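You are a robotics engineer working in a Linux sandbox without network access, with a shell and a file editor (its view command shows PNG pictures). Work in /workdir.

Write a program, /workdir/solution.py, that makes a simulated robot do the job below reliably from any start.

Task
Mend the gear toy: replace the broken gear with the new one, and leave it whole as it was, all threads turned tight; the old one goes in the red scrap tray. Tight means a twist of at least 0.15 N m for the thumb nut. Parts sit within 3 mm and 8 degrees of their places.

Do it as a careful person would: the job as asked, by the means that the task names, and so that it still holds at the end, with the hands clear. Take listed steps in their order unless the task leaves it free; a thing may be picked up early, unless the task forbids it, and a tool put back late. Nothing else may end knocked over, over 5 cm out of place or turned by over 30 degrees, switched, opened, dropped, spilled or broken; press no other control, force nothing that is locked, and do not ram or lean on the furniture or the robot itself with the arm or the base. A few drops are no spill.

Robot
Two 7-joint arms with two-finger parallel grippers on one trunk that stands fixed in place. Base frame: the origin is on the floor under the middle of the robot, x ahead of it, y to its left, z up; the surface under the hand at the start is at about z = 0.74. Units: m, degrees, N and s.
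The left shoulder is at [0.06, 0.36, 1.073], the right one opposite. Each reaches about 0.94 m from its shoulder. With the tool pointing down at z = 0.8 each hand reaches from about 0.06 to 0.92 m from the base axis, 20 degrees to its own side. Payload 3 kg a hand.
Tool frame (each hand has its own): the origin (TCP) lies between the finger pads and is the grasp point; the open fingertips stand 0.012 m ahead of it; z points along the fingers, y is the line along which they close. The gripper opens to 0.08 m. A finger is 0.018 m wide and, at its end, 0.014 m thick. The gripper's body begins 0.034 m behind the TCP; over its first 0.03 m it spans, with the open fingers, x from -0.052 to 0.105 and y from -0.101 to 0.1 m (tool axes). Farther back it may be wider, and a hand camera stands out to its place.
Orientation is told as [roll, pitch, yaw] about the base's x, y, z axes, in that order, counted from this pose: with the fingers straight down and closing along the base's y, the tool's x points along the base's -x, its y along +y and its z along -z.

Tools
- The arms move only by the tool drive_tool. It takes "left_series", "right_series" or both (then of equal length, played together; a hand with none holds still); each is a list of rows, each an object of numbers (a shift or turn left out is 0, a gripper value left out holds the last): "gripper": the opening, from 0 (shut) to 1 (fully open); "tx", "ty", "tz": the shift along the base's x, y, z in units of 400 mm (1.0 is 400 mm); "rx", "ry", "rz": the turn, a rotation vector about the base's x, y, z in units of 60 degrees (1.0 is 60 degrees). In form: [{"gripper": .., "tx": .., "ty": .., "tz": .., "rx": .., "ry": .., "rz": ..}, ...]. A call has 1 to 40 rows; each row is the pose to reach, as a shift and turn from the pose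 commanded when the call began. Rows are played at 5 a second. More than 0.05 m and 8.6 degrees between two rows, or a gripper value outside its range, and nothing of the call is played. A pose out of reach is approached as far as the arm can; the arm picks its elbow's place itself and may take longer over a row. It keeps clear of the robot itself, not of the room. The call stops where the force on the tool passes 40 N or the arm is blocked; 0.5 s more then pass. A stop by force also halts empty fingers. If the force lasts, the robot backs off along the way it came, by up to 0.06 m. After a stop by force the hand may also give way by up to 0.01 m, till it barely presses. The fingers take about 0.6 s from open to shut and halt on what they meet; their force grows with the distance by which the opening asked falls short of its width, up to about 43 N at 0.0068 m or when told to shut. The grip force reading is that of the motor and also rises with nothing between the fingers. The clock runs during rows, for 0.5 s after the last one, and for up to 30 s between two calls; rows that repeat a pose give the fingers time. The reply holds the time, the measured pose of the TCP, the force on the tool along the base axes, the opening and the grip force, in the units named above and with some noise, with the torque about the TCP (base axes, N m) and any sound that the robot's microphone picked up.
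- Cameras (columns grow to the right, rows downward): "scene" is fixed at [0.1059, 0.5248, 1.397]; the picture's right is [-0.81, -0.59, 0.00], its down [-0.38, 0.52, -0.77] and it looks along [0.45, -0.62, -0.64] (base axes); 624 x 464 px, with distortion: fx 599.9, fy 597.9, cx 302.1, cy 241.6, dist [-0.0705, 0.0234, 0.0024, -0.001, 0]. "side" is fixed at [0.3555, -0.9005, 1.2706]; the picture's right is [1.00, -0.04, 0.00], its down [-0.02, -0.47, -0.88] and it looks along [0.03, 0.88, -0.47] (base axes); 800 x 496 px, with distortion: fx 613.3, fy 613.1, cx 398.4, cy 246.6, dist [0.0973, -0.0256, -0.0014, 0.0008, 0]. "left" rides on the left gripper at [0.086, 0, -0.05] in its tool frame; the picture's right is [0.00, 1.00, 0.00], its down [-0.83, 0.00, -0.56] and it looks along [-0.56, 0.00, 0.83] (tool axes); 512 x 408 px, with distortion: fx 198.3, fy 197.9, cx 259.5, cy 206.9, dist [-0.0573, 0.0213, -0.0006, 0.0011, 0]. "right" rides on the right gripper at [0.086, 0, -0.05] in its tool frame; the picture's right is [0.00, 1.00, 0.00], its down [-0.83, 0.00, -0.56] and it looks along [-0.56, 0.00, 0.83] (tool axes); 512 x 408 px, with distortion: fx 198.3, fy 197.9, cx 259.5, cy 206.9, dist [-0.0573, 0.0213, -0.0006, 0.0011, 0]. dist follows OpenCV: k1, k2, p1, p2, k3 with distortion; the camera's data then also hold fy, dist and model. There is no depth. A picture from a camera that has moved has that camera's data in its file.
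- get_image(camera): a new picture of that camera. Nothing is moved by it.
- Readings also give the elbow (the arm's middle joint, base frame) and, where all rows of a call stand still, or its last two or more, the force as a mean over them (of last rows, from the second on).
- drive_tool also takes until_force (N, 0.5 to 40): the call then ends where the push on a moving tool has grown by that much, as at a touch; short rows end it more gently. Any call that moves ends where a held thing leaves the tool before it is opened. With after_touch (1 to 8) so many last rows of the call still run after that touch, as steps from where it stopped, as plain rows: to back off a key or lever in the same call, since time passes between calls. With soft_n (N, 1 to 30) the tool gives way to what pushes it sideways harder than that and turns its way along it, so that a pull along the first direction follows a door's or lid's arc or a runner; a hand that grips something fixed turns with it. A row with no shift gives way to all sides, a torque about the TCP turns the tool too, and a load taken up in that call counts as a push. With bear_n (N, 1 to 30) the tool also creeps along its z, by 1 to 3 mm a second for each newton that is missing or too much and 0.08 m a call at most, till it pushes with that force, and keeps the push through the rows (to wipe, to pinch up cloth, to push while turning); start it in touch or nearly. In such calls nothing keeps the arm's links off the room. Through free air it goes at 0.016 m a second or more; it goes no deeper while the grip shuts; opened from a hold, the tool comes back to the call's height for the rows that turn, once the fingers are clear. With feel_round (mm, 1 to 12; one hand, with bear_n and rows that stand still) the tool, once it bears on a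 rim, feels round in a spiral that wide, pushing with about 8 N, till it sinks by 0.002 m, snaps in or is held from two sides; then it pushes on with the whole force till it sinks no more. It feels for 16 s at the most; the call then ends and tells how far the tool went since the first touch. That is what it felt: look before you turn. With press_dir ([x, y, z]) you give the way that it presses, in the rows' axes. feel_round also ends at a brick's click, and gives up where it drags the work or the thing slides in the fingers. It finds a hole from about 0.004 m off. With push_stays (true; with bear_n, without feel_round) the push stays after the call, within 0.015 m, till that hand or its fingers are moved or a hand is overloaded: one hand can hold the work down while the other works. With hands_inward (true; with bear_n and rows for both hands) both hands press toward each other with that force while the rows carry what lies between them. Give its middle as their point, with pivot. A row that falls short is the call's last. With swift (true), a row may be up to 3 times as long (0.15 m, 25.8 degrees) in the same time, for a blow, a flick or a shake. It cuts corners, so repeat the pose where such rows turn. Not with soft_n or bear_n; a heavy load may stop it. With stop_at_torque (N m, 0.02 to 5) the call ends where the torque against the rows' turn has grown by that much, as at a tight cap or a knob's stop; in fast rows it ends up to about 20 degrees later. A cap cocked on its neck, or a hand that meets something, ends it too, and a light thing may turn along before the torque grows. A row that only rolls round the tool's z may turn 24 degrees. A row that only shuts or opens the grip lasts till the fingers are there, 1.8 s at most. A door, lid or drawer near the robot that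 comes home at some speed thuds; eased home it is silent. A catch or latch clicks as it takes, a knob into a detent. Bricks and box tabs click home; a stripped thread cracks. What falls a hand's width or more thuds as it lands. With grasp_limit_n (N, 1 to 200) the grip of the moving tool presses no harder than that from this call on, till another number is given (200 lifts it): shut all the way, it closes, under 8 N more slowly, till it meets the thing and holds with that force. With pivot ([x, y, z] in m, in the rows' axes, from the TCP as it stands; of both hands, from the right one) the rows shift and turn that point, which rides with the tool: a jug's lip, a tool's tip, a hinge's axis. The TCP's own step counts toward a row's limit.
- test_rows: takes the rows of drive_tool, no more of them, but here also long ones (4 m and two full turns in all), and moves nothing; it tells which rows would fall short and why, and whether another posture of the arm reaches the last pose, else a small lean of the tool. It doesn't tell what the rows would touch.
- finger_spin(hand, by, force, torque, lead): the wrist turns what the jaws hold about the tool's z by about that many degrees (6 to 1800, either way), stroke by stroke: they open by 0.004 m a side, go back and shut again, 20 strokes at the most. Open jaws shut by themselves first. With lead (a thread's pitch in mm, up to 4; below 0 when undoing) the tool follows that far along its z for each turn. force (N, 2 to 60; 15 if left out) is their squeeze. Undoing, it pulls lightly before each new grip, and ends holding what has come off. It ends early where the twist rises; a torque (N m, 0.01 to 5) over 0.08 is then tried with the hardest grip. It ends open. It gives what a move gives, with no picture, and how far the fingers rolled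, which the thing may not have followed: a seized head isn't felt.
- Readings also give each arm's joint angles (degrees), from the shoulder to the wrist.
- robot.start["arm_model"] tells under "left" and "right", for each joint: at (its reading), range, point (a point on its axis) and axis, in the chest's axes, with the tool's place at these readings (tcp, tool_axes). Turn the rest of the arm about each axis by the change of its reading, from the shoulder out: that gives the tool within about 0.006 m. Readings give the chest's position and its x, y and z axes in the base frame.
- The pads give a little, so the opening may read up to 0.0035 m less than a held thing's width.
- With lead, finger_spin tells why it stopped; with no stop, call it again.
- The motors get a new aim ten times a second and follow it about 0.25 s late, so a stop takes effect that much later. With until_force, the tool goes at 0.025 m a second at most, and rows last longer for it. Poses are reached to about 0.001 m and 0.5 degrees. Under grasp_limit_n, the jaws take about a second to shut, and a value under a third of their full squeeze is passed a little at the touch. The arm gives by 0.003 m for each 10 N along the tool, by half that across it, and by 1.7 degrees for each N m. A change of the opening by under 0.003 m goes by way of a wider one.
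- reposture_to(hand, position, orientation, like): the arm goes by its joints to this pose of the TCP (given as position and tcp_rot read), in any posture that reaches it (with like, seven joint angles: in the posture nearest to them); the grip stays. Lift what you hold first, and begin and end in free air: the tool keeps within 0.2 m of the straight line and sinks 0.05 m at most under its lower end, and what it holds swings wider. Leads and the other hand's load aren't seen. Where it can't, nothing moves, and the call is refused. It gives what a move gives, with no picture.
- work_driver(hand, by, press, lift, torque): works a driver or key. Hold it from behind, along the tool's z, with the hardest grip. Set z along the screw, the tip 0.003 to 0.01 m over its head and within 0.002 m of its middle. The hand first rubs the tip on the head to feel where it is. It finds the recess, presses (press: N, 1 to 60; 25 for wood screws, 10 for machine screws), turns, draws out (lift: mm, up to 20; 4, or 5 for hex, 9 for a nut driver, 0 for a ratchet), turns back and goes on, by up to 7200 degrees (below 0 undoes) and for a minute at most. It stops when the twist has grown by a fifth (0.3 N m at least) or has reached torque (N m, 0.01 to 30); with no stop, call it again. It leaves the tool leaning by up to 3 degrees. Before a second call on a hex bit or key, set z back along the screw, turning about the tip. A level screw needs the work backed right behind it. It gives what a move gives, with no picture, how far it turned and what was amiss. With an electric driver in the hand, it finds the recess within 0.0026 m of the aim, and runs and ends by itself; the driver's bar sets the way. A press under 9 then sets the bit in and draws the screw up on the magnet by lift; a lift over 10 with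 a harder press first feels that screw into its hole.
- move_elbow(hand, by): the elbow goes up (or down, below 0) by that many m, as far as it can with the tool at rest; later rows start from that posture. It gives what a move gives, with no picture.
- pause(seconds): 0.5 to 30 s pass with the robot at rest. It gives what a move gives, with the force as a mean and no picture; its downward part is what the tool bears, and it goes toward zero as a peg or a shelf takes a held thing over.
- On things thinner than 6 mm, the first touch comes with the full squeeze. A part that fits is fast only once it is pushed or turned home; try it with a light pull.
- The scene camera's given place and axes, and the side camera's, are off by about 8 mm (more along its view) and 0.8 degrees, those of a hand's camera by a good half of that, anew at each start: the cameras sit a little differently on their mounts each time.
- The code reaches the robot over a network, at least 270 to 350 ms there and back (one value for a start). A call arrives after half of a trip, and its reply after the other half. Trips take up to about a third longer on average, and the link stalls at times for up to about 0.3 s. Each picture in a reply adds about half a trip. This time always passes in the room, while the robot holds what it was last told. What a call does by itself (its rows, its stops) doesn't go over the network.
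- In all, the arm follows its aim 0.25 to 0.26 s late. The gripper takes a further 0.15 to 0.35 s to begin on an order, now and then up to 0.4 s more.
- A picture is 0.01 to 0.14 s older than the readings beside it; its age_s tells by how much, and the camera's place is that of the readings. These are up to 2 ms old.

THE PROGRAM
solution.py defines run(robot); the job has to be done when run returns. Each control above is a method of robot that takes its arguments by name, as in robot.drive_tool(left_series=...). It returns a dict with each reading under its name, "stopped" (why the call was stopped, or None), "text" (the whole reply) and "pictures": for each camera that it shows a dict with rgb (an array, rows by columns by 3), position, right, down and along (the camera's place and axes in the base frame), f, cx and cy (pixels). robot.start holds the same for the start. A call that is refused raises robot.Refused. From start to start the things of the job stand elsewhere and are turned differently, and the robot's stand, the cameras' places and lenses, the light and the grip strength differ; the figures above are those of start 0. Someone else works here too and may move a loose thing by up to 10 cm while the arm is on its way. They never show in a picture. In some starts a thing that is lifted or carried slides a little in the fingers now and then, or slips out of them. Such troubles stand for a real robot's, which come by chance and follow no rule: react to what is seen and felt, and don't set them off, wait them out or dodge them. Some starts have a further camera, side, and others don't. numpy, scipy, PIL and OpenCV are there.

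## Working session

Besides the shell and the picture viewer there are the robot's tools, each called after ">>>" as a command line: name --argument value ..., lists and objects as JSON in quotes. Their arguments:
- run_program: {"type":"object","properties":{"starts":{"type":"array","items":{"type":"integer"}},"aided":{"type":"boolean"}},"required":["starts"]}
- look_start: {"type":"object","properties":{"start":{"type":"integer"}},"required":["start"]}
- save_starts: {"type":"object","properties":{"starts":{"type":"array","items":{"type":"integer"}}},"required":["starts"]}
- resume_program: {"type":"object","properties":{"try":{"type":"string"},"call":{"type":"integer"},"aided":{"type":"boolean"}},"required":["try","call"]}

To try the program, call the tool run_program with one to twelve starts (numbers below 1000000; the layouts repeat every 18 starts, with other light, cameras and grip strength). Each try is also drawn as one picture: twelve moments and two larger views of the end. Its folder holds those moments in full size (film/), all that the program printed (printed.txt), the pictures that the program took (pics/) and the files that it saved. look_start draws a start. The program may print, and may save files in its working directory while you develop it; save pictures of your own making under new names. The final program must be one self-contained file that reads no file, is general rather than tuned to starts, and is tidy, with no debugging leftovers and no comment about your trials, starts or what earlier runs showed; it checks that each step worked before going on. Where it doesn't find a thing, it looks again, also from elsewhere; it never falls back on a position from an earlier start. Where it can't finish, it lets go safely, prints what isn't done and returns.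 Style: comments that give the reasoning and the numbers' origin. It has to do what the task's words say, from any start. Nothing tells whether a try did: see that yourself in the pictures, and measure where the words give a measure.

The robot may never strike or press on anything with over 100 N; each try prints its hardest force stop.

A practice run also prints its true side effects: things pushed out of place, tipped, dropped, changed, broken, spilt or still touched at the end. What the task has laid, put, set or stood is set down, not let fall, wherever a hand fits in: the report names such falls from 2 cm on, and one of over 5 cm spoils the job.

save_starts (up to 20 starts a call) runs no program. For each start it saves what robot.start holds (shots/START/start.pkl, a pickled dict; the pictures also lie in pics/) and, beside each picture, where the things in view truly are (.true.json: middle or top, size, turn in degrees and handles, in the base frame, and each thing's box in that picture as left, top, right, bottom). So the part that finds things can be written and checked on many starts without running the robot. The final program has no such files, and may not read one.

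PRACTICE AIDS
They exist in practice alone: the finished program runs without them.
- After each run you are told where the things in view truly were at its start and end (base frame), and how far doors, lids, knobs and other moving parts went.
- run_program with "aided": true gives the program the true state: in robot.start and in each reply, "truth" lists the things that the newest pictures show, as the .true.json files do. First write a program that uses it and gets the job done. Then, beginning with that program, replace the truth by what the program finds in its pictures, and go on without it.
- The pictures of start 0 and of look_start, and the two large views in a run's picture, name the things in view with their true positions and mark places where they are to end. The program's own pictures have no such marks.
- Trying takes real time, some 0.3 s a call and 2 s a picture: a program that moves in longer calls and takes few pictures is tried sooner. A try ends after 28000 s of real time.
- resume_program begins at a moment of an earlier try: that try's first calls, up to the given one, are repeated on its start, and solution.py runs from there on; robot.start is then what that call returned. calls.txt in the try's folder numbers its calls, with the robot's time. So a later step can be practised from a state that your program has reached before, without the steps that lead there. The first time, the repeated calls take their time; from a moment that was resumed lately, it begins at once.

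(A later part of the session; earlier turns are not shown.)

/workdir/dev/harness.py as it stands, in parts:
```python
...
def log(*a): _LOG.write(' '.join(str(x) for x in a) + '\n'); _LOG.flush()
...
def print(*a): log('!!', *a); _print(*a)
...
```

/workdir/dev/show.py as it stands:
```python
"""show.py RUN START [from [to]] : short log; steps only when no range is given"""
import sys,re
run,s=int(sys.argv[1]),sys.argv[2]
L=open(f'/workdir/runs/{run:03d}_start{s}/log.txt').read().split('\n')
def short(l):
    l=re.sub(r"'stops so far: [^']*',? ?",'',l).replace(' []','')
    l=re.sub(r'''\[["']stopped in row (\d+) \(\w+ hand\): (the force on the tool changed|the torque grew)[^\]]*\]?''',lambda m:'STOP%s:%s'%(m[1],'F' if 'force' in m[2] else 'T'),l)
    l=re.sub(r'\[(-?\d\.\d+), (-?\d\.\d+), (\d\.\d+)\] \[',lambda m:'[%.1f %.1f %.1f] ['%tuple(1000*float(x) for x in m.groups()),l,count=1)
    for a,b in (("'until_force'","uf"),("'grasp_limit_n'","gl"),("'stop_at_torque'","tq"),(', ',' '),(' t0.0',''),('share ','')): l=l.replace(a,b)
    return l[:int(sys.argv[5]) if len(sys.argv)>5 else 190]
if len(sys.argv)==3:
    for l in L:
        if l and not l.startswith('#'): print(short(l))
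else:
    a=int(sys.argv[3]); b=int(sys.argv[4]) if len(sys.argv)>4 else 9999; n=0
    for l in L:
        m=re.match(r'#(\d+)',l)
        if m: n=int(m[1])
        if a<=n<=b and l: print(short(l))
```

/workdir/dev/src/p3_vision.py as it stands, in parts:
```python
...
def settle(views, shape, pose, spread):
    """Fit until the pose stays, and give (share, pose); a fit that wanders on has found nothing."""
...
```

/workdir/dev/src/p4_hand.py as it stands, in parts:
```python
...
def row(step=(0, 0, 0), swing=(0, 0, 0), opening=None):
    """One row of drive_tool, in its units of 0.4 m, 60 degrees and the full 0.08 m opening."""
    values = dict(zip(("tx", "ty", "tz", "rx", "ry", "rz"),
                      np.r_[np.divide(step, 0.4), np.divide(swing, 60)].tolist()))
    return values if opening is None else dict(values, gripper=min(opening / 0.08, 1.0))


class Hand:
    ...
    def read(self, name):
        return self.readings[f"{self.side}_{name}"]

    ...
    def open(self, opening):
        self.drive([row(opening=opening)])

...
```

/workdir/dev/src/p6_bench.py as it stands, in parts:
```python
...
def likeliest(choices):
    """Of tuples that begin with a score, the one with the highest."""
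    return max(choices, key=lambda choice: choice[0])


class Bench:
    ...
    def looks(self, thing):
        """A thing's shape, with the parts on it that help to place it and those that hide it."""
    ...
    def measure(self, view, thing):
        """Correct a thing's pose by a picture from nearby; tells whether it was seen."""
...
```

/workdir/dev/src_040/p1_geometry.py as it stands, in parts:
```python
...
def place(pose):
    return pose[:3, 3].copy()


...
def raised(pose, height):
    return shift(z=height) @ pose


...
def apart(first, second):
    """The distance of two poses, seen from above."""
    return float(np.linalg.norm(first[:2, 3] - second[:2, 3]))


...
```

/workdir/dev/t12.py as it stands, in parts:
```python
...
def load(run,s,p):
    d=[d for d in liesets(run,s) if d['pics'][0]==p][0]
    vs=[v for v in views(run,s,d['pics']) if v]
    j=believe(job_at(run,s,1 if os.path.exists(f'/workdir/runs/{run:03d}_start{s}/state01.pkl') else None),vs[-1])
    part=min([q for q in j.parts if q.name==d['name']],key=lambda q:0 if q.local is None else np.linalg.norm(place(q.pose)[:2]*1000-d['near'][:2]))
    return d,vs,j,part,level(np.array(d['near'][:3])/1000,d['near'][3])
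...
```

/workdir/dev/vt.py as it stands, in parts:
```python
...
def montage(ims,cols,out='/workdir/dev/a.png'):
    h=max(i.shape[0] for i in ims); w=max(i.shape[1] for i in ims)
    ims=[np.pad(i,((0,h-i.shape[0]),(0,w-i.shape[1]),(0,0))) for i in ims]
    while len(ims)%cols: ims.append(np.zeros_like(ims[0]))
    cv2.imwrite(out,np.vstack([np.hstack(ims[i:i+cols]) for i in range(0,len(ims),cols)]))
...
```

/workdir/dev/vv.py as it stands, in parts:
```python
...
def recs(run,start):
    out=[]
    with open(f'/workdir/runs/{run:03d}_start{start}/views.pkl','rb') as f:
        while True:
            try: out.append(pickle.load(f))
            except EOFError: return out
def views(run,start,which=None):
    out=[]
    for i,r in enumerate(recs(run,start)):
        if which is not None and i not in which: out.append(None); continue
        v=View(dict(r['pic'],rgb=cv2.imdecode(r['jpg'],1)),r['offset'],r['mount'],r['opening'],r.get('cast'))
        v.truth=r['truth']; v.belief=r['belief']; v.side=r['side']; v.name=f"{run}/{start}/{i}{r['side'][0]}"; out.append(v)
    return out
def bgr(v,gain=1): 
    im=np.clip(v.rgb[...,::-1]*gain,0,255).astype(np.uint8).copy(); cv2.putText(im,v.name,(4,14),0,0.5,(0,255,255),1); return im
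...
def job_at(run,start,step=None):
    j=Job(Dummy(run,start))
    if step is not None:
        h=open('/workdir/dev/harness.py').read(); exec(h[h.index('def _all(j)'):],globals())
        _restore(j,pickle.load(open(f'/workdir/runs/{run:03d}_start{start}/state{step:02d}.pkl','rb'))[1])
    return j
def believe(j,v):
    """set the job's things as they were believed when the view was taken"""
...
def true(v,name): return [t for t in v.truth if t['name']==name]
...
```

View /workdir/runs/044_start40/film.png

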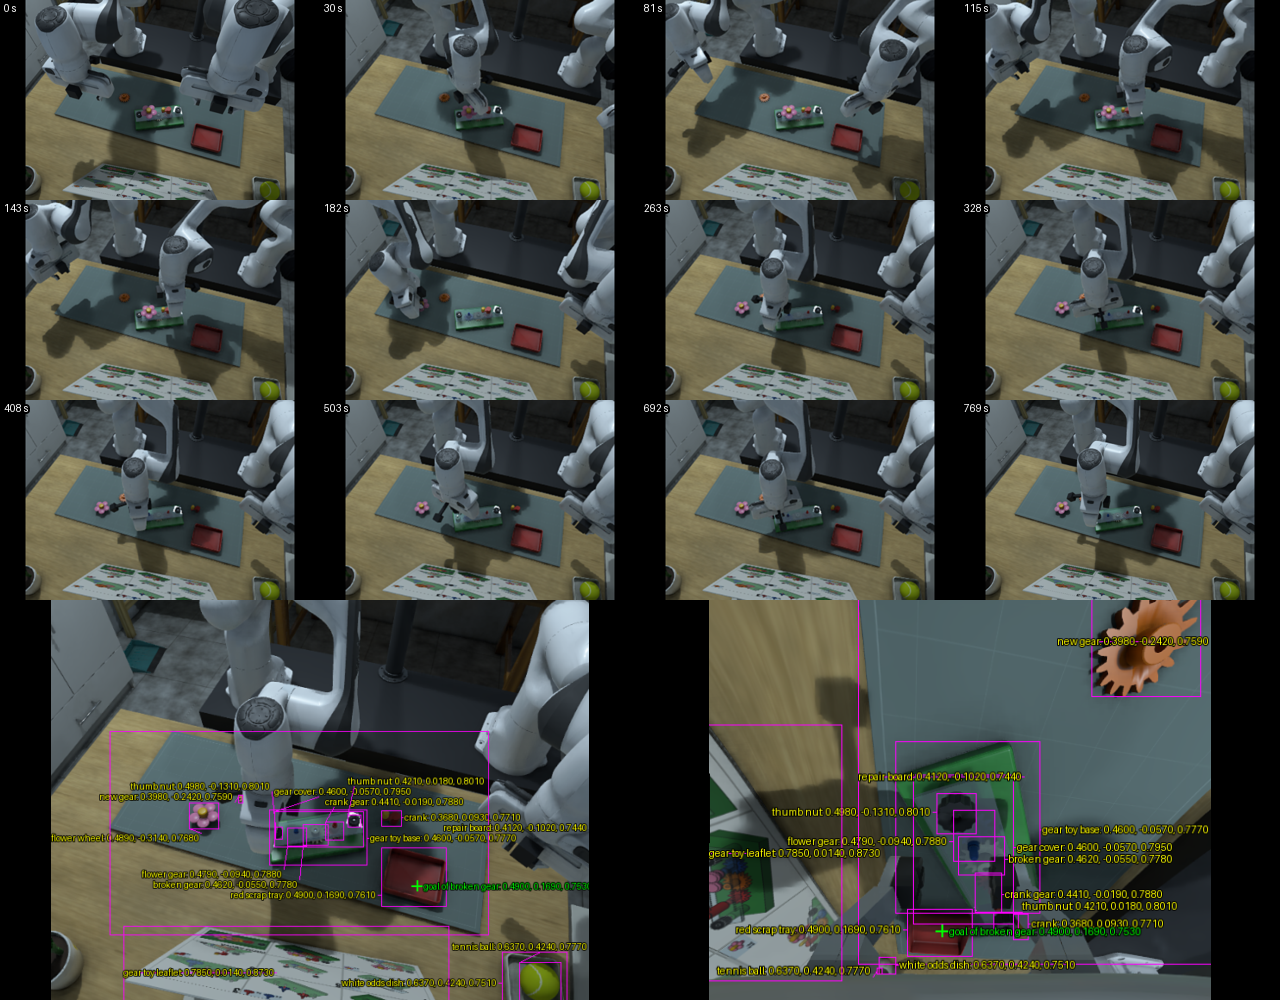

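```bash
cd /workdir; sed -n 38,39p runs/044_start40/calls.txt | cut -c1-300; cat > dev/arms.py <<'EOF'
import pickle,re,glob,sys,numpy as np
from scipy.spatial.transform import Rotation as Ro
from scipy.optimize import least_squares
def fk(m,q):
    """transforms (4x4) of each link relative to the model's stated posture"""
    T=np.eye(4); out=[]
    for a,p,ax,v in zip(m['at'],m['point'],m['axis'],q):
        R=Ro.from_rotvec(np.radians(v-a)*np.array(ax)/np.linalg.norm(ax)).as_matrix(); M=np.eye(4); M[:3,:3]=R; M[:3,3]=np.array(p)-R@np.array(p); T=T@M; out.append(T)
    return out
Z=np.array([0,0,1.073])
def tool(m,q):
    T=fk(m,q)[-1]; return T[:3,:3]@np.array(m['tcp'])+T[:3,3]+Z, T[:3,:3]@np.array(m['tool_axes']).T
def solve(m,pos,rot,j):
    R=Ro.from_euler('xyz',rot,degrees=True).as_matrix()@np.diag([-1,1,-1])
    def f(q):
        p,A=tool(m,q); return np.r_[(p-pos)*300,Ro.from_matrix(A.T@R).as_rotvec()*57,(q[[0,1,2,3,6]]-j)*0.3]
    best=min((least_squares(f,np.r_[j[:4],a,b,j[4]]) for a in (-100,0,100) for b in (10,60)),key=lambda r:r.cost)
    return best.x,best.cost
def capsules(m,q):
    Ts=fk(m,q); P=np.array(m['point']); A=np.array(m['axis']); tz=np.array(m['tool_axes'])
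    y=A[5]*np.sign(A[5][1]); fore=P[4]-P[3]; ax5=A[4]*np.sign(A[4]@fore); w=P[4]; tcp=np.array(m['tcp']); up=np.array([0,0,1.])
    hub=tcp+0.207*up
    C=[('elbow',3,P[3]-0.06*y,P[3]+0.06*y,0.06),('fore',4,w-0.31*ax5,w-0.21*ax5,0.06),('thin',4,w-0.2*ax5+0.08*y,w-0.06*ax5+0.08*y,0.03),('ring',4,w+0.04*y,w+0.085*y,0.05),
       ('l6',5,w-0.03*y,w+0.02*y,0.05),('l7',6,hub+0.04*up,hub-0.09*up,0.045),('hand',6,tcp+0.07*up-0.065*tz[1],tcp+0.07*up+0.065*tz[1],0.04)]
    return [(n,np.array([Ts[k][:3,:3]@x+Ts[k][:3,3]+Z for x in np.linspace(a,b,8)]),r) for n,k,a,b,r in C]
def gap(A,B):
    return min((np.linalg.norm(a[:,None]-b,axis=2).min()-r-s,n,k) for n,a,r in A for k,b,s in B if not (n=='hand' and k=='hand'))
rx=re.compile(r'#(\d+) \d+s ([lr]) x\d+ \[([^\]]*)\] \[([^\]]*)\].* j \[([^\]]*)\]')
def calls(d):
    for l in open(d+'/log.txt'):
        k=rx.match(l)
        if k: yield int(k[1]),k[2],np.array(eval(k[3])),eval(k[4]),np.array(eval(k[5])[:5],float) if len(eval(k[5]))==6 else None,l
def pulls(d):
    M=pickle.load(open(d+'/start.pkl','rb'))['arm_model']; side={'l':'left','r':'right'}; L=list(calls(d))
    for i,c in enumerate(L):
        if 'push_stays' in c[5] and c[4] is not None:
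            q,e=solve(M[side[c[1]]],c[2],c[3],c[4]); A=capsules(M[side[c[1]]],q); res=[]
            for o in L[i+1:i+9]:
                if o[1]==c[1]: break
                if np.linalg.norm(o[2]-c[2])<0.2:
                    p,e2=solve(M[side[o[1]]],o[2],o[3],o[4]); res.append((gap(A,capsules(M[side[o[1]]],p)),o[0],np.round(p)))
            if res:
                g=min(res,key=lambda r:r[0][0]); print(d[5:],c[0],c[1],'yaw %.0f'%c[3][2],np.round(q).astype(int),'| gap %.0f'%(g[0][0]*1000),g[0][1:],g[2].astype(int))
if __name__=='__main__':
    for d in sys.argv[1:]: pulls(d)
EOF
python3 dev/arms.py runs/044_start40 runs/042_start*
```

```text
38 106.0 s drive_tool
39 107.8 s drive_tool
044_start40 37 l yaw -65 [  28   23   23  128  117    1 -135] | gap 16 ('l6', 'ring') [-25  15  54 140  11  32 -97]
044_start40 49 l yaw -65 [  35   22   16  128  116    3 -132] | gap 20 ('l6', 'ring') [ -24   11   52  140   17   33 -101]
044_start40 61 l yaw -65 [-10  42  63 138  62 -24 -95] | gap 49 ('l6', 'ring') [-24  25  50 140  -2  24 -89]
044_start40 87 r yaw 115 [-37  42  57 138  -7  22 -94] | gap 69 ('ring', 'hand') [ 10  18  28 140 -36   7  22]
042_start36 35 l yaw -114 [  12   23   32  134   51   24 -119] | gap 30 ('l6', 'ring') [  1   9  47 157  65   0 -85]
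042_start36 62 r yaw 66 [   8   17   33  144 -224    5 -164] | gap 45 ('l6', 'l6') [ 22  24  26 137  31  11 -85]
042_start37 39 l yaw -123 [  20   47   17   89   26   49 -109] | gap 80 ('hand', 'l7') [ -9  22  29 139   8   8 -48]
042_start37 66 r yaw 57 [-29  38  45 142   4 -12 -56] | gap 80 ('l7', 'hand') [ 29  44   9  94  17  38 -86]
042_start37 87 r yaw 57 [-30  38  47 142   8 -11 -61] | gap 79 ('l7', 'hand') [ 35  44   3  94  24  38 -90]
042_start38 36 l yaw -88 [  21   30   37  129   66    2 -104] | gap 43 ('l6', 'ring') [ 122  -16 -103  162   11    9  -85]
042_start38 61 r yaw 92 [ 126  -31 -111  159   36    5 -118] | gap 52 ('ring', 'l7') [ 35  22  17 133   1  10 -23]
042_start40 37 l yaw -65 [  30   23   21  128  119    1 -137] | gap 5 ('l6', 'ring') [-17  22  45 140   6  24 -95]
042_start40 64 r yaw 115 [ -31   37   53  138    6   23 -104] | gap 65 ('ring', 'l7') [ 25  17  16 141 -22   5  12]
042_start41 37 l yaw -98 [  27   23   13  129   64   26 -119] | gap 39 ('l6', 'ring') [  3  16  32 146  33   9 -81]
042_start41 64 r yaw 81 [ -17   30   52  140   77    3 -132] | gap 47 ('ring', 'l7') [ 32  18  10 134  32  17 -72]
042_start43 37 l yaw -74 [  34   20   21  134 -246    5 -135] | gap 20 ('l6', 'ring') [127 -11 -96 155  18  20 -92]
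042_start43 62 r yaw 106 [  87   26  -56  146   87   51 -148] | gap 53 ('ring', 'l7') [ 29  14  19 147 -11   3  -1]
042_start45 36 l yaw -71 [ 34  39  22 116  17  -4 -41] | gap 65 ('l7', 'ring') [ -32   14   40  146   19   28 -119]
042_start45 63 r yaw 109 [ -33   22   36  141   32   35 -136] | gap 48 ('ring', 'l7') [ 41  34  12 111 -16  19  10]
042_start46 38 l yaw -142 [  26   29   12  116   34   49 -130] | gap 80 ('hand', 'l7') [ 34  11  -7 154 -60  -5  50]
042_start46 65 r yaw 37 [  6  26  40 158  34 -31 -33] | gap 74 ('l7', 'hand') [  30   23   11  123   33   38 -115]
042_start46 83 r yaw 38 [ 10  24  35 159  30 -30 -29] | gap 74 ('l7', 'hand') [  37   22    4  123   37   40 -117]
042_start47 36 l yaw -83 [ 38  37  27 122  20  -5 -48] | gap 81 ('hand', 'l7') [-101   27   88  168  -31   20  -78]
042_start47 63 r yaw 97 [-93  41  68 165 -34  19 -87] | gap 75 ('ring', 'hand') [ 46  31  15 117 -17  16   6]
042_start50 36 l yaw -81 [ 21  34  42 129  51  -9 -82] | gap 53 ('l6', 'ring') [ -56    2   78  161   48   21 -122]
042_start50 62 r yaw 99 [ -38   14   53  157   62   24 -145] | gap 51 ('ring', 'l7') [ 39  23  16 130 -13  11   0]
042_start51 37 l yaw -89 [  39   19   15  135   91   14 -125] | gap 27 ('l6', 'ring') [ 140  -13 -107  161   26    7  -85]
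042_start51 63 r yaw 91 [ 134  -36 -110  161   34   -6 -108] | gap 62 ('ring', 'l7') [ 38  14  16 144  22   7 -43]
042_start52 37 l yaw -77 [  27   17   10  138 -271   18 -126] | gap 17 ('l6', 'ring') [ 18  22  19 132  26  22 -90]
042_start52 63 r yaw 103 [  -6   33   41  131   37   16 -110] | gap 62 ('ring', 'l7') [ 26  13  13 145  34   8 -57]
```

```bash
cd /workdir; cat > dev/t13.py <<'EOF'
import sys; sys.path.insert(0,'/workdir/dev')
from arms import *
from multiprocessing import Pool
def elbow(m,q):
    T=fk(m,q)[2]; return T[:3,:3]@np.array(m['point'][3])+T[:3,3]
def ik(m,pos,R,q0,el):
    def f(q):
        p,A=tool(m,q); return np.r_[(p-pos)*1000,Ro.from_matrix(A.T@R).as_rotvec()*300,(elbow(m,q)-el)*10,(q-q0)*0.003]
    return least_squares(f,q0).x
def one(d):
    M=pickle.load(open(d+'/start.pkl','rb'))['arm_model']; side={'l':'left','r':'right'}; L=list(calls(d)); out=[]; seen=set()
    for i,c in enumerate(L):
        if 'push_stays' in c[5] and c[4] is not None and c[1] not in seen:
            seen.add(c[1]); m=M[side[c[1]]]; B=[]
            if c[1]!='l': continue
            q,e=solve(m,c[2],c[3],c[4]); p0,R0=tool(m,q); el=elbow(m,q)
            for o in L[i+1:i+9]:
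                if o[1]==c[1]: break
                if np.linalg.norm(o[2]-c[2])<0.2: B.append(capsules(M[side[o[1]]],solve(M[side[o[1]]],o[2],o[3],o[4])[0]))
            axis=np.array([np.cos(np.radians(c[3][2])),np.sin(np.radians(c[3][2])),0]); row={}
            for sg in (-1,1):
                qq=q
                for s in range(0,25,3):
                    qq=ik(m,p0,Ro.from_rotvec(axis*np.radians(s*sg)).as_matrix()@R0,qq,el)
                    if s%6==0: row[s*sg]='%3.0f(%4.0f,%3.0f)'%(1000*min(gap(capsules(m,qq),b)[0] for b in B[:2]),(qq[4]+180)%360-180,qq[5])
            out.append('%s L%2d x%.2f y%5.2f yaw%4.0f '%(d[5:8],int(d.split('start')[1])%18,c[2][0],c[2][1],c[3][2])+' '.join(row[k] for k in (-24,-18,-12,-6,0,12)))
    return out
ds={}
for d in sorted(glob.glob('/workdir/runs/04[12]_start*')): ds[int(d.split('start')[1])%18]=d[9:]
with Pool(8) as P:
    for o in P.map(one,list(ds.values())): print('\n'.join(o))
EOF
nproc; time python3 dev/t13.py
```

```text
2
042 L 0 x0.41 y-0.03 yaw-114  83(  37, 53)  73(  38, 46)  60(  41, 38)  49(  45, 31)  38(  51, 24)  19(  73, 13)

042 L 4 x0.44 y-0.02 yaw -65  62(  85, 30)  49(  87, 22)  37(  92, 14)  22( 101,  7)   9( 119,  1) -29(-171,  0)

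042 L 7 x0.38 y-0.03 yaw -74  77(  83, 33)  63(  86, 26)  50(  91, 18)  36(  99, 11)  24( 114,  5) -10( 171,  1)

042 L10 x0.46 y-0.04 yaw-142  80(  20, 75)  82(  23, 68)  82(  25, 61)  83(  29, 55)  84(  34, 49)  82(  46, 39)
042 L11 x0.36 y-0.22 yaw -83  82(  59, 25)  84(  55, 17)  83(  50,  9)  83(  41,  2)  83(  20, -5)  83( -95, -2)


042 L16 x0.47 y 0.06 yaw -77  72(  68, 46)  58(  71, 38)  45(  75, 31)  33(  81, 24)  22(  89, 18)  10( 121,  9)

042 L 1 x0.60 y-0.09 yaw-123  81(  21, 84)  82(  22, 74)  83(  23, 66)  84(  24, 57)  84(  26, 49)  83(  34, 35)
042 L 2 x0.40 y-0.10 yaw -88  82(  56, 33)  77(  57, 25)  67(  57, 18)  58(  60, 10)  46(  66,  2)   8( 143, -6)
042 L 5 x0.47 y-0.01 yaw -98  83(  51, 54)  77(  52, 47)  64(  55, 40)  52(  59, 32)  42(  64, 26)  23(  85, 14)
042 L 9 x0.46 y-0.19 yaw -71  57(  61, 25)  58(  57, 17)  65(  50, 10)  75(  40,  2)  71(  17, -4)  69( -82, -2)
042 L14 x0.38 y-0.14 yaw -81  40(  60, 22)  39(  59, 14)  43(  57,  7)  49(  56, -1)  63(  51, -9)  68(  52,-24)
042 L15 x0.38 y-0.05 yaw -89  77(  70, 43)  64(  73, 35)  52(  77, 28)  40(  82, 21)  27(  91, 14)  16( 127,  5)
real	0m16.261s
user	0m26.723s
sys	0m0.328s
```

```bash
cd /workdir; grep "measure toy" runs/044_start38/log.txt | sed 's/.*TRUE//' | uniq -c | cut -c1-50 | tr '\n' ';'; echo; python3 dev/show.py 44 38 0 999 150 | sed 's/ j \[[^]]*\]//' | awk '{L[NR]=$0} /SEAT/{c++; if(c==1)p=NR} END{for(i=p-12;i<=p;i++)print L[i]}'; cat > /tmp/v.py <<'EOF'
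exec(open('/workdir/dev/vv.py').read())
import inspect
for f in (views,recs,job_at,believe,overlay,montage): print(f.__name__,inspect.signature(f))
EOF
python3 /tmp/v.py
```

```text
      1  [0.404, -0.146] y-88.0 t0 z[0.749, 0.805];      3  [0.405, -0.146] y-88.0 t0 z[0.749, 0.805];      1  [0.406, -0.146] y-88.0 t0 z[0.749, 0.805];      1  [0.405, -0.146] y-88.0 t0 z[0.749, 0.805];      4  [0.404, -0.148] y-86.0 t0 z[0.749, 0.805];      2  [0.403, -0.149] y-85.0 t0 z[0.749, 0.805];      2  [0.389, -0.153] y-75.0 t0 z[0.749, 0.805];      6  [0.359, -0.164] y-56.0 t0 z[0.749, 0.805];      4  [0.334, -0.206] y-24.0 t0 z[0.749, 0.805];      4  [0.334, -0.205] y-24.0 t0 z[0.749, 0.805];      2  [0.334, -0.206] y-24.0 t0 z[0.749, 0.805];
#150 350s r x3 [409.8 -232.1 831.9] [0.2 0.7 92.5] w 0.0253 F [-0.1 0.4 0.1] Tz 0.01 {uf: 6} 
#151 352s r x2 [409.2 -231.2 826.3] [-0.1 0.3 92.1] w 0.0253 F [0.0 -0.7 -0.3] Tz 0.01 {uf: 6} 
#152 353s r x2 [409.4 -231.4 824.3] [0.4 0.4 92.4] w 0.0253 F [1.0 0.5 0.3] Tz 0.04 {uf: 6} 
#153 355s r x8 [409.5 -231.3 819.9] [0.4 0.4 92.4] w 0.0253 F [0.1 0.2 0.2] Tz 0.01 {uf: 3} STOP4:F
#154 357s r x8 [409.8 -231.1 815.1] [0.3 0.3 92.5] w 0.0253 F [-1.42 1.01 1.73] Tz 0.03 {'bear_n': 5} 
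#155 358s r x4 [409.8 -231.1 815.1] [0.3 0.3 92.4] w 0.0253 F [0.1 0.7 0.4] Tz -0.01 {uf: 3} STOP2:F
#156 360s r x3 [409.5 -230.8 815.1] [0.4 0.3 137.5] w 0.025 F [0.2 3.7 -0.6] Tz -0.06  
#157 362s r x7 [408.9 -230.9 816.3] [0.5 0.3 137.4] w 0.025 F [0.7 0.3 -0.2] Tz -0.03 {uf: 3} STOP3:F
#158 363s r x3 [409.5 -231.5 840.8] [0.5 0.3 137.4] w 0.025 F [0.2 0.0 0.8] Tz 0.01  
#159 pic24 right
   hold thumb nut 0.80 in tool [-0.5 -0.  15.3] was [-0.6 -0.  15.1] turned [-0.   0.3  0. ] (409.1 -231.3 825.5 y-162.7 t0.4) TRUE [0.41 -0.232] y-14
   measure toy True 0.66 (404.4 -149.0 749.0 y-86.2) change (3.0 -1.3 0.0 y1.5) TRUE [0.404 -0.148] y-86.0 t0 z[0.749 0.805]
SEAT still 1.0 gap 10.8 6.0 6.0 F [-0.1 -0.7 0.1] hand moved [0.3 0.2] toy moved 3.1 slid [ 0.1 -0.   0.2] up True 
views (run, start, which=None)
recs (run, start)
job_at (run, start, step=None)
believe (j, v)
overlay (v, items, box=None, k=4, gain=1.0, pad=14)
montage (ims, cols, out='/workdir/dev/a.png')
```

```bash
cd /workdir; cat dev/vv.py | head -60
```

```text
# load all sources and the views of a run
import glob,pickle,json,os,time
for _f in sorted(glob.glob('/workdir/dev/src/p*.py')): exec(open(_f).read())
_vt=open('/workdir/dev/vt.py').read()
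exec(_vt[_vt.index('def overlay'):])
def recs(run,start):
    out=[]
    with open(f'/workdir/runs/{run:03d}_start{start}/views.pkl','rb') as f:
        while True:
            try: out.append(pickle.load(f))
            except EOFError: return out
def views(run,start,which=None):
    out=[]
    for i,r in enumerate(recs(run,start)):
        if which is not None and i not in which: out.append(None); continue
        v=View(dict(r['pic'],rgb=cv2.imdecode(r['jpg'],1)),r['offset'],r['mount'],r['opening'],r.get('cast'))
        v.truth=r['truth']; v.belief=r['belief']; v.side=r['side']; v.name=f"{run}/{start}/{i}{r['side'][0]}"; out.append(v)
    return out
def bgr(v,gain=1): 
    im=np.clip(v.rgb[...,::-1]*gain,0,255).astype(np.uint8).copy(); cv2.putText(im,v.name,(4,14),0,0.5,(0,255,255),1); return im
class Dummy:
    def __init__(s,run,start): s.start=pickle.load(open(f'/workdir/runs/{run:03d}_start{start}/start.pkl','rb'))
def job_at(run,start,step=None):
    j=Job(Dummy(run,start))
    if step is not None:
        h=open('/workdir/dev/harness.py').read(); exec(h[h.index('def _all(j)'):],globals())
        _restore(j,pickle.load(open(f'/workdir/runs/{run:03d}_start{start}/state{step:02d}.pkl','rb'))[1])
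    return j
def believe(j,v):
    """set the job's things as they were believed when the view was taken"""
    pool=[j.toy,j.tray]+j.parts; used=[]
    for h in j.hands:
        if h.side==v.side:
            j.hands[0].readings[h.side+'_position']=place(v.tool); j.hands[0].readings[h.side+'_tcp_rot']=Rotation.from_matrix((v.tool@FINGERS_DOWN)[:3,:3]).as_euler('xyz',degrees=True)
    for (n,i),(T,c) in v.belief.items():
        t=next(t for t in pool if t.name==n and t not in used); used.append(t)
        t.put(T,{'toy':j.toy,'scrap tray':j.tray,'left':j.hands[0],'right':j.hands[1],None:None}[c])
    return j
def true(v,name): return [t for t in v.truth if t['name']==name]
def true_toy(v):
    a,b=[np.array(t['centre']) for t in true(v,'thumb nut')]; t=true(v,'gear toy base')[0]
    y=np.degrees(np.arctan2(*(b-a)[1::-1])); y=t['yaw']+wrap(y-t['yaw'],180)
    c=(a+b+np.array(t['centre']))/3
    return level((c[0],c[1],MAT),(y+t['yaw'])/2)
exec(_vt[_vt.index('def offset_of'):_vt.index('ST15=')])
def true_toy(v):
    """least squares over all parts that sit in the toy"""
    t=true(v,'gear toy base')
    if not t or t[0]['tilt']>0: return None
    t=t[0]; c=np.array(t['centre'][:2]); d=np.array([np.cos(np.radians(t['yaw'])),np.sin(np.radians(t['yaw']))]); U=[0];P=[c]
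    for n,us in (('crank gear',[-.042]),('flower gear',[.042]),('thumb nut',[-.084,.084]),('new gear',[0]),('gear cover',[0])):
        for x in true(v,n):
            for u in us:
                if np.linalg.norm(np.array(x['centre'][:2])-c-u*d)<0.0015 and x['centre'][2]<0.803 and (n!='gear cover'): U.append(u);P.append(x['centre'][:2])
    U=np.array(U);P=np.array(P); y=t['yaw']
    if np.ptp(U)>0.1:
        k=np.polyfit(U,P,1)[0]; y=(y+y+wrap(np.degrees(np.arctan2(k[1],k[0]))-y))/2
    d=np.array([np.cos(np.radians(y)),np.sin(np.radians(y))])
    return level((*(P-np.outer(U,d)).mean(0),MAT),y)
RUNS=[(37,15),(37,11),(38,15)]+[(39,s) for s in (0,1,2,3,5,6,9,10)]
```

```bash
cd /workdir; cat > /tmp/v.py <<'EOF'
exec(open('/workdir/dev/vv.py').read())
V=views(44,41,[28,30,47])
ims=[]
for k in (28,30,47):
    v=V[k]; j=believe(job_at(44,41),v)
    ims.append(bgr(v,1.3))
    s,p=settle([v],j.looks(j.toy),j.toy.pose,j.toy.sliding); print(k,s,apart(p,j.toy.pose),[ (t.name,np.round(t.local[:3,3],3)) for t in j.parts if t.carrier is j.toy])
montage(ims,3)
EOF
python3 /tmp/v.py; grep -n "def settle" -A22 dev/src/p3_vision.py; grep -n "^def fit" -A62 dev/src/p3_vision.py
```

```text
28 0.308917012694855 0.0009169338687463225 [('crank gear', array([-0.042, -0.   ,  0.019])), ('flower gear', array([ 0.042, -0.   ,  0.019])), ('broken gear', array([0.   , 0.   , 0.019])), ('cover', array([0.   , 0.   , 0.041])), ('thumb nut', array([-0.084,  0.   ,  0.045]))]
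30 0.8864794629082194 0.00017377453739207674 [('crank gear', array([-0.042, -0.   ,  0.019])), ('flower gear', array([ 0.042, -0.   ,  0.019])), ('broken gear', array([ 0.   , -0.   ,  0.019])), ('cover', array([ 0.   , -0.   ,  0.041])), ('thumb nut', array([-0.084, -0.   ,  0.045]))]
47 0.37791589530553144 0.0002684370464990679 [('crank gear', array([-0.042,  0.   ,  0.019])), ('flower gear', array([ 0.042, -0.   ,  0.019])), ('broken gear', array([0.   , 0.   , 0.019])), ('cover', array([0.   , 0.   , 0.041])), ('thumb nut', array([-0.084,  0.   ,  0.045]))]
294:def settle(views, shape, pose, spread):
295-    """Fit until the pose stays, and give (share, pose); a fit that wanders on has found nothing."""
296-    for _ in range(4):
297-        last = pose
298-        pose, share = fit(views, shape, last, spread)
299-        if alike(last, pose, 2.5 * MM, 4):
300-            return share, pose
301-    return 0.0, pose
302-
303-
304-def from_above(views, colour, height, hidden, cells=CELLS):
305-    """The mean likeness over the views that see each cell; nan where none does."""
306-    maps = np.array([view.from_above(colour, height, hidden, cells) for view in views])
307-    count = np.isfinite(maps).sum(0)
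308-    return np.where(count > 0, np.nansum(maps, 0) / np.maximum(count, 1), np.nan)
309-
310-
311-def footprint(solids, size):
312-    """The cells that the solids cover from above, in a square round the origin."""
313-    mask = np.zeros((size, size), np.uint8)
314-    for solid in solids:
315-        corners = np.round((solid[:, 1::-1] / CELL + size // 2) * 16).astype(np.int32)
316-        cv2.fillConvexPoly(mask, cv2.convexHull(corners), 1, shift=4)
239:def fit(views, shape, pose, spread=ON_SURFACE, reaches=(8, 5, 3, 2), calibrate=False):
240-    """Fit a shape's pose to the edges in the views, looking for them within ever fewer pixels.
241-
242-    With calibrate, the camera's mount is fitted too, and the finger pads then count as well.
243-    Gives the pose and the share of the outline that lies on a clear edge.
244-    """
245-    spread = np.array(tuple(spread) + (MOUNT_SPREAD if calibrate else (0,) * 6), float)
246-    free = np.flatnonzero(spread)
247-    change = np.zeros(12)
248-    if calibrate:
249-        known = inverse(NOMINAL_MOUNT) @ views[0].mount
250-        change[6:] = np.r_[place(known) / MM, turn_between(np.eye(4), known)]
251-    for reach in reaches:
252-        found = []
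253-        for view in views:
254-            edges = [(False, *edge) for edge in view.outline(shape, nudged(pose, change))]
255-            if calibrate and reach <= 5:
256-                edges += [(True, *edge) for edge in
257-                          view.outline(pads(view.opening), view.tool, behind_fingers=False)]
258-            for own, colour, points, pixels, normals in edges:
259-                offsets, clearness = view.edge_offsets(colour, pixels, normals, reach)
260-                found.append((view, own, points, pixels + offsets[:, None] * normals, normals,
261-                              clearness))
262-        if sum(len(edge[2]) for edge in found) < 12:
263-            return pose, 0.0
264-        clear = np.clip((np.concatenate([edge[-1] for edge in found]) - 0.1) / 0.25, 0, 1)
265-
266-        def misses(trial):
267-            lengths = []
268-            for view, own, points, seen, normals, _ in found:
269-                mount = nudged(NOMINAL_MOUNT, trial[6:]) if calibrate else view.mount
270-                frame = inverse(view.tool @ mount) @ (view.tool if own else nudged(pose, trial))
271-                lengths.append(((view.pixels(carried(frame, points)) - seen) * normals).sum(1))
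272-            return np.concatenate(lengths)
273-
274-        miss = misses(change)
275-        slopes = np.transpose([(misses(change + 0.01 * np.eye(12)[k]) - miss) / 0.01 for k in free])
276-        step = np.zeros(len(free))
277-        for width in (0.6, 0.4, 0.3, 0.25, 0.25):
278-            left = miss + slopes @ step
279-            weights = clear / (1 + (left / (width * reach)) ** 2) ** 2
280-            weighted = slopes.T * weights
281-            step = -np.linalg.solve(weighted @ slopes + np.diag(spread[free] ** -2.0),
282-                                    weighted @ miss + change[free] / spread[free] ** 2)
283-        change[free] += step
284-        if calibrate:
285-            for view in views:
286-                view.mount = nudged(NOMINAL_MOUNT, change[6:])
287-    # Each of the first two freedoms is judged by the edges that face its way: the long sides
288-    # of a thing still fit when it has been pushed along them.
289-    facing = slopes[:, :2] ** 2 / (np.sum(slopes[:, :2] ** 2, axis=1, keepdims=True) + 1e-9)
290-    good = clear * (np.abs(miss + slopes @ step) < 1.0)
291-    return nudged(pose, change), float(np.min(good @ facing / (facing.sum(0) + 2)))
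292-
293-
294-def settle(views, shape, pose, spread):
295-    """Fit until the pose stays, and give (share, pose); a fit that wanders on has found nothing."""
296-    for _ in range(4):
297-        last = pose
298-        pose, share = fit(views, shape, last, spread)
299-        if alike(last, pose, 2.5 * MM, 4):
300-            return share, pose
301-    return 0.0, pose
```

View /workdir/dev/a.png

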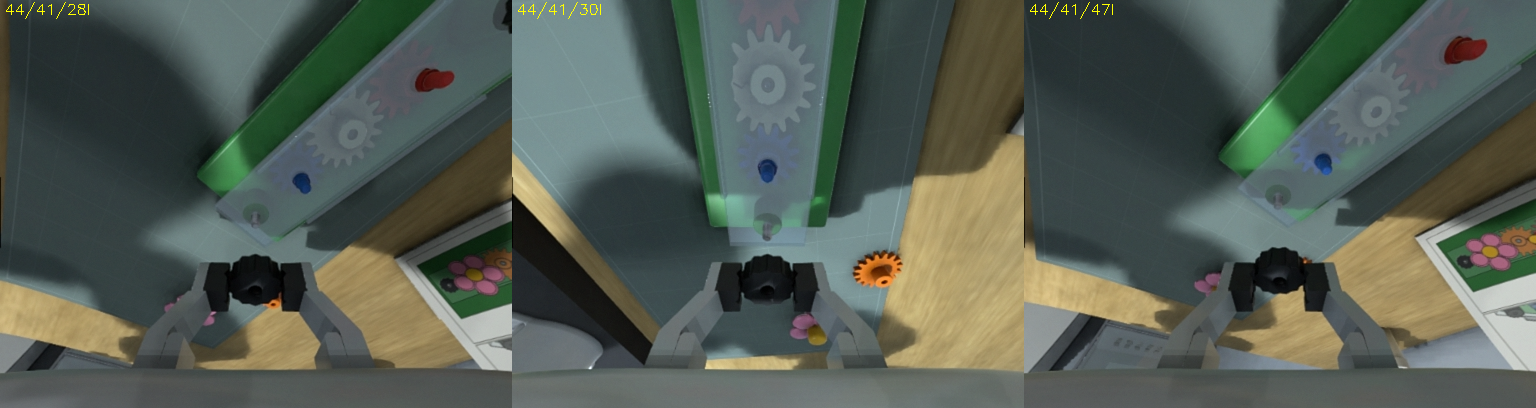

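```bash
cd /workdir; cat > /tmp/v.py <<'EOF'
import re,glob,numpy as np
rows=[]
for d in sorted(glob.glob('/workdir/runs/04[012]_start*')):
    L=open(d+'/log.txt').read().split('\n'); step=None; done=set()
    for i,l in enumerate(L):
        if l.startswith('== '): step=int(l.split()[1])
        if step in (9,10) and step not in done and l.startswith('   hold thumb') and L[i+1].startswith('   measure toy True'):
            m=re.search(r'True ([\d. ]+)\(([-\d.]+) ([-\d.]+) [\d.]+ y([-\d.]+)',L[i+1]); sh=max(map(float,m[1].split()))
            nx=[x for x in L[i+2:i+12] if x.startswith('#')]
            if 'pic' in nx[1]: continue
            yaw=float(re.search(r'\] \[[^,]*, [^,]*, ([^\]]*)\]',nx[0])[1]); rel=(yaw-float(m[4])+(180 if step==10 else 0)+180)%360-180
            p=next((x for x in nx if "'until_force': 3}" in x),None)
            if not p: continue
            z=float(re.search(r'\[[^,]*, [^,]*, ([^\]]*)\]',p)[1]); done.add(step)
            rows.append((abs(rel),sh,any('feel_round' in x for x in nx),z))
R=np.array(rows)
for a in range(0,180,30):
    k=(R[:,0]>=a)&(R[:,0]<a+30.01); print(a,k.sum(),'share %.2f min %.2f'%(R[k,1].mean(),R[k,1].min()) if k.any() else '','jams',R[k,2].sum())
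EOF
python3 /tmp/v.py; grep -h -B6 "feel_round" runs/04[012]_start*/log.txt | grep -c . ; for d in runs/04[012]_start*; do awk '/^== /{s=$2} /feel_round/{print s}' $d/log.txt | uniq; done | sort -n | uniq -c
```

```text
0 20 share 0.94 min 0.85 jams 9.0
30 11 share 0.71 min 0.56 jams 8.0
60 9 share 0.66 min 0.34 jams 6.0
90 2 share 0.81 min 0.73 jams 1.0
120 2 share 0.83 min 0.82 jams 0.0
150 5 share 0.84 min 0.79 jams 3.0
379
      4 7
     10 8
     12 9
     12 10
      1 12
```

```bash
cd /workdir; cat > /tmp/v.py <<'EOF'
exec(open('/workdir/dev/vv.py').read())
import re
for run,s in [(42,36),(42,47),(42,51),(42,50),(42,37),(42,46),(42,43)]:
    out=[]
    Rs=recs(run,s)
    ks=[i for i,r in enumerate(Rs) if abs(r['opening']-0.033)<0.002]
    V=views(run,s,ks)
    for k in ks[:9]:
        v=V[k]; j=believe(job_at(run,s),v)
        nut=min((n for n in j.nuts if n.carrier is j.toy),key=lambda n:apart(n.pose,v.tool),default=None)
        if nut is None or np.linalg.norm((place(nut.pose)-place(v.tool))[:2])>0.01: continue
        t=min(true(v,'thumb nut'),key=lambda t:np.linalg.norm(np.array(t['centre'])-place(nut.pose)))
        h=t['foot_top_z'][0]-0.794
        j.measure(v,j.toy)
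        F=[settle([v],nut.shape,raised(nut.pose,z),(0.7,0.7,3,0,0,0)) for z in (0.0,0.003,0.006)]
        sh,p=likeliest(F)
        out.append('%.0f:%.1f(%.2f)'%(h*1000,(p[2,3]-0.794)*1000,sh))
    print(s,' '.join(out))
EOF
python3 /tmp/v.py
```

```text
36 0:0.4(0.93) 0:-0.1(0.62) 0:-0.3(0.80) 0:-0.4(0.91) 0:0.1(0.64)
47 0:0.4(0.91) 0:0.1(0.91) 6:5.8(0.93)
51 0:-0.1(0.89) 0:-0.2(0.89) 6:3.1(0.65) 6:6.0(0.63) 6:5.7(0.86)
50 0:-0.3(0.90) 0:0.2(0.80) 5:5.3(0.91) 5:5.1(0.91) 6:5.5(0.93)
37 0:0.6(0.89) 0:0.1(0.68)
46 0:0.3(0.93) 0:0.1(0.86) 0:0.2(0.87)
43 0:0.6(0.91) 0:0.5(0.84) 0:-0.1(0.92)
```

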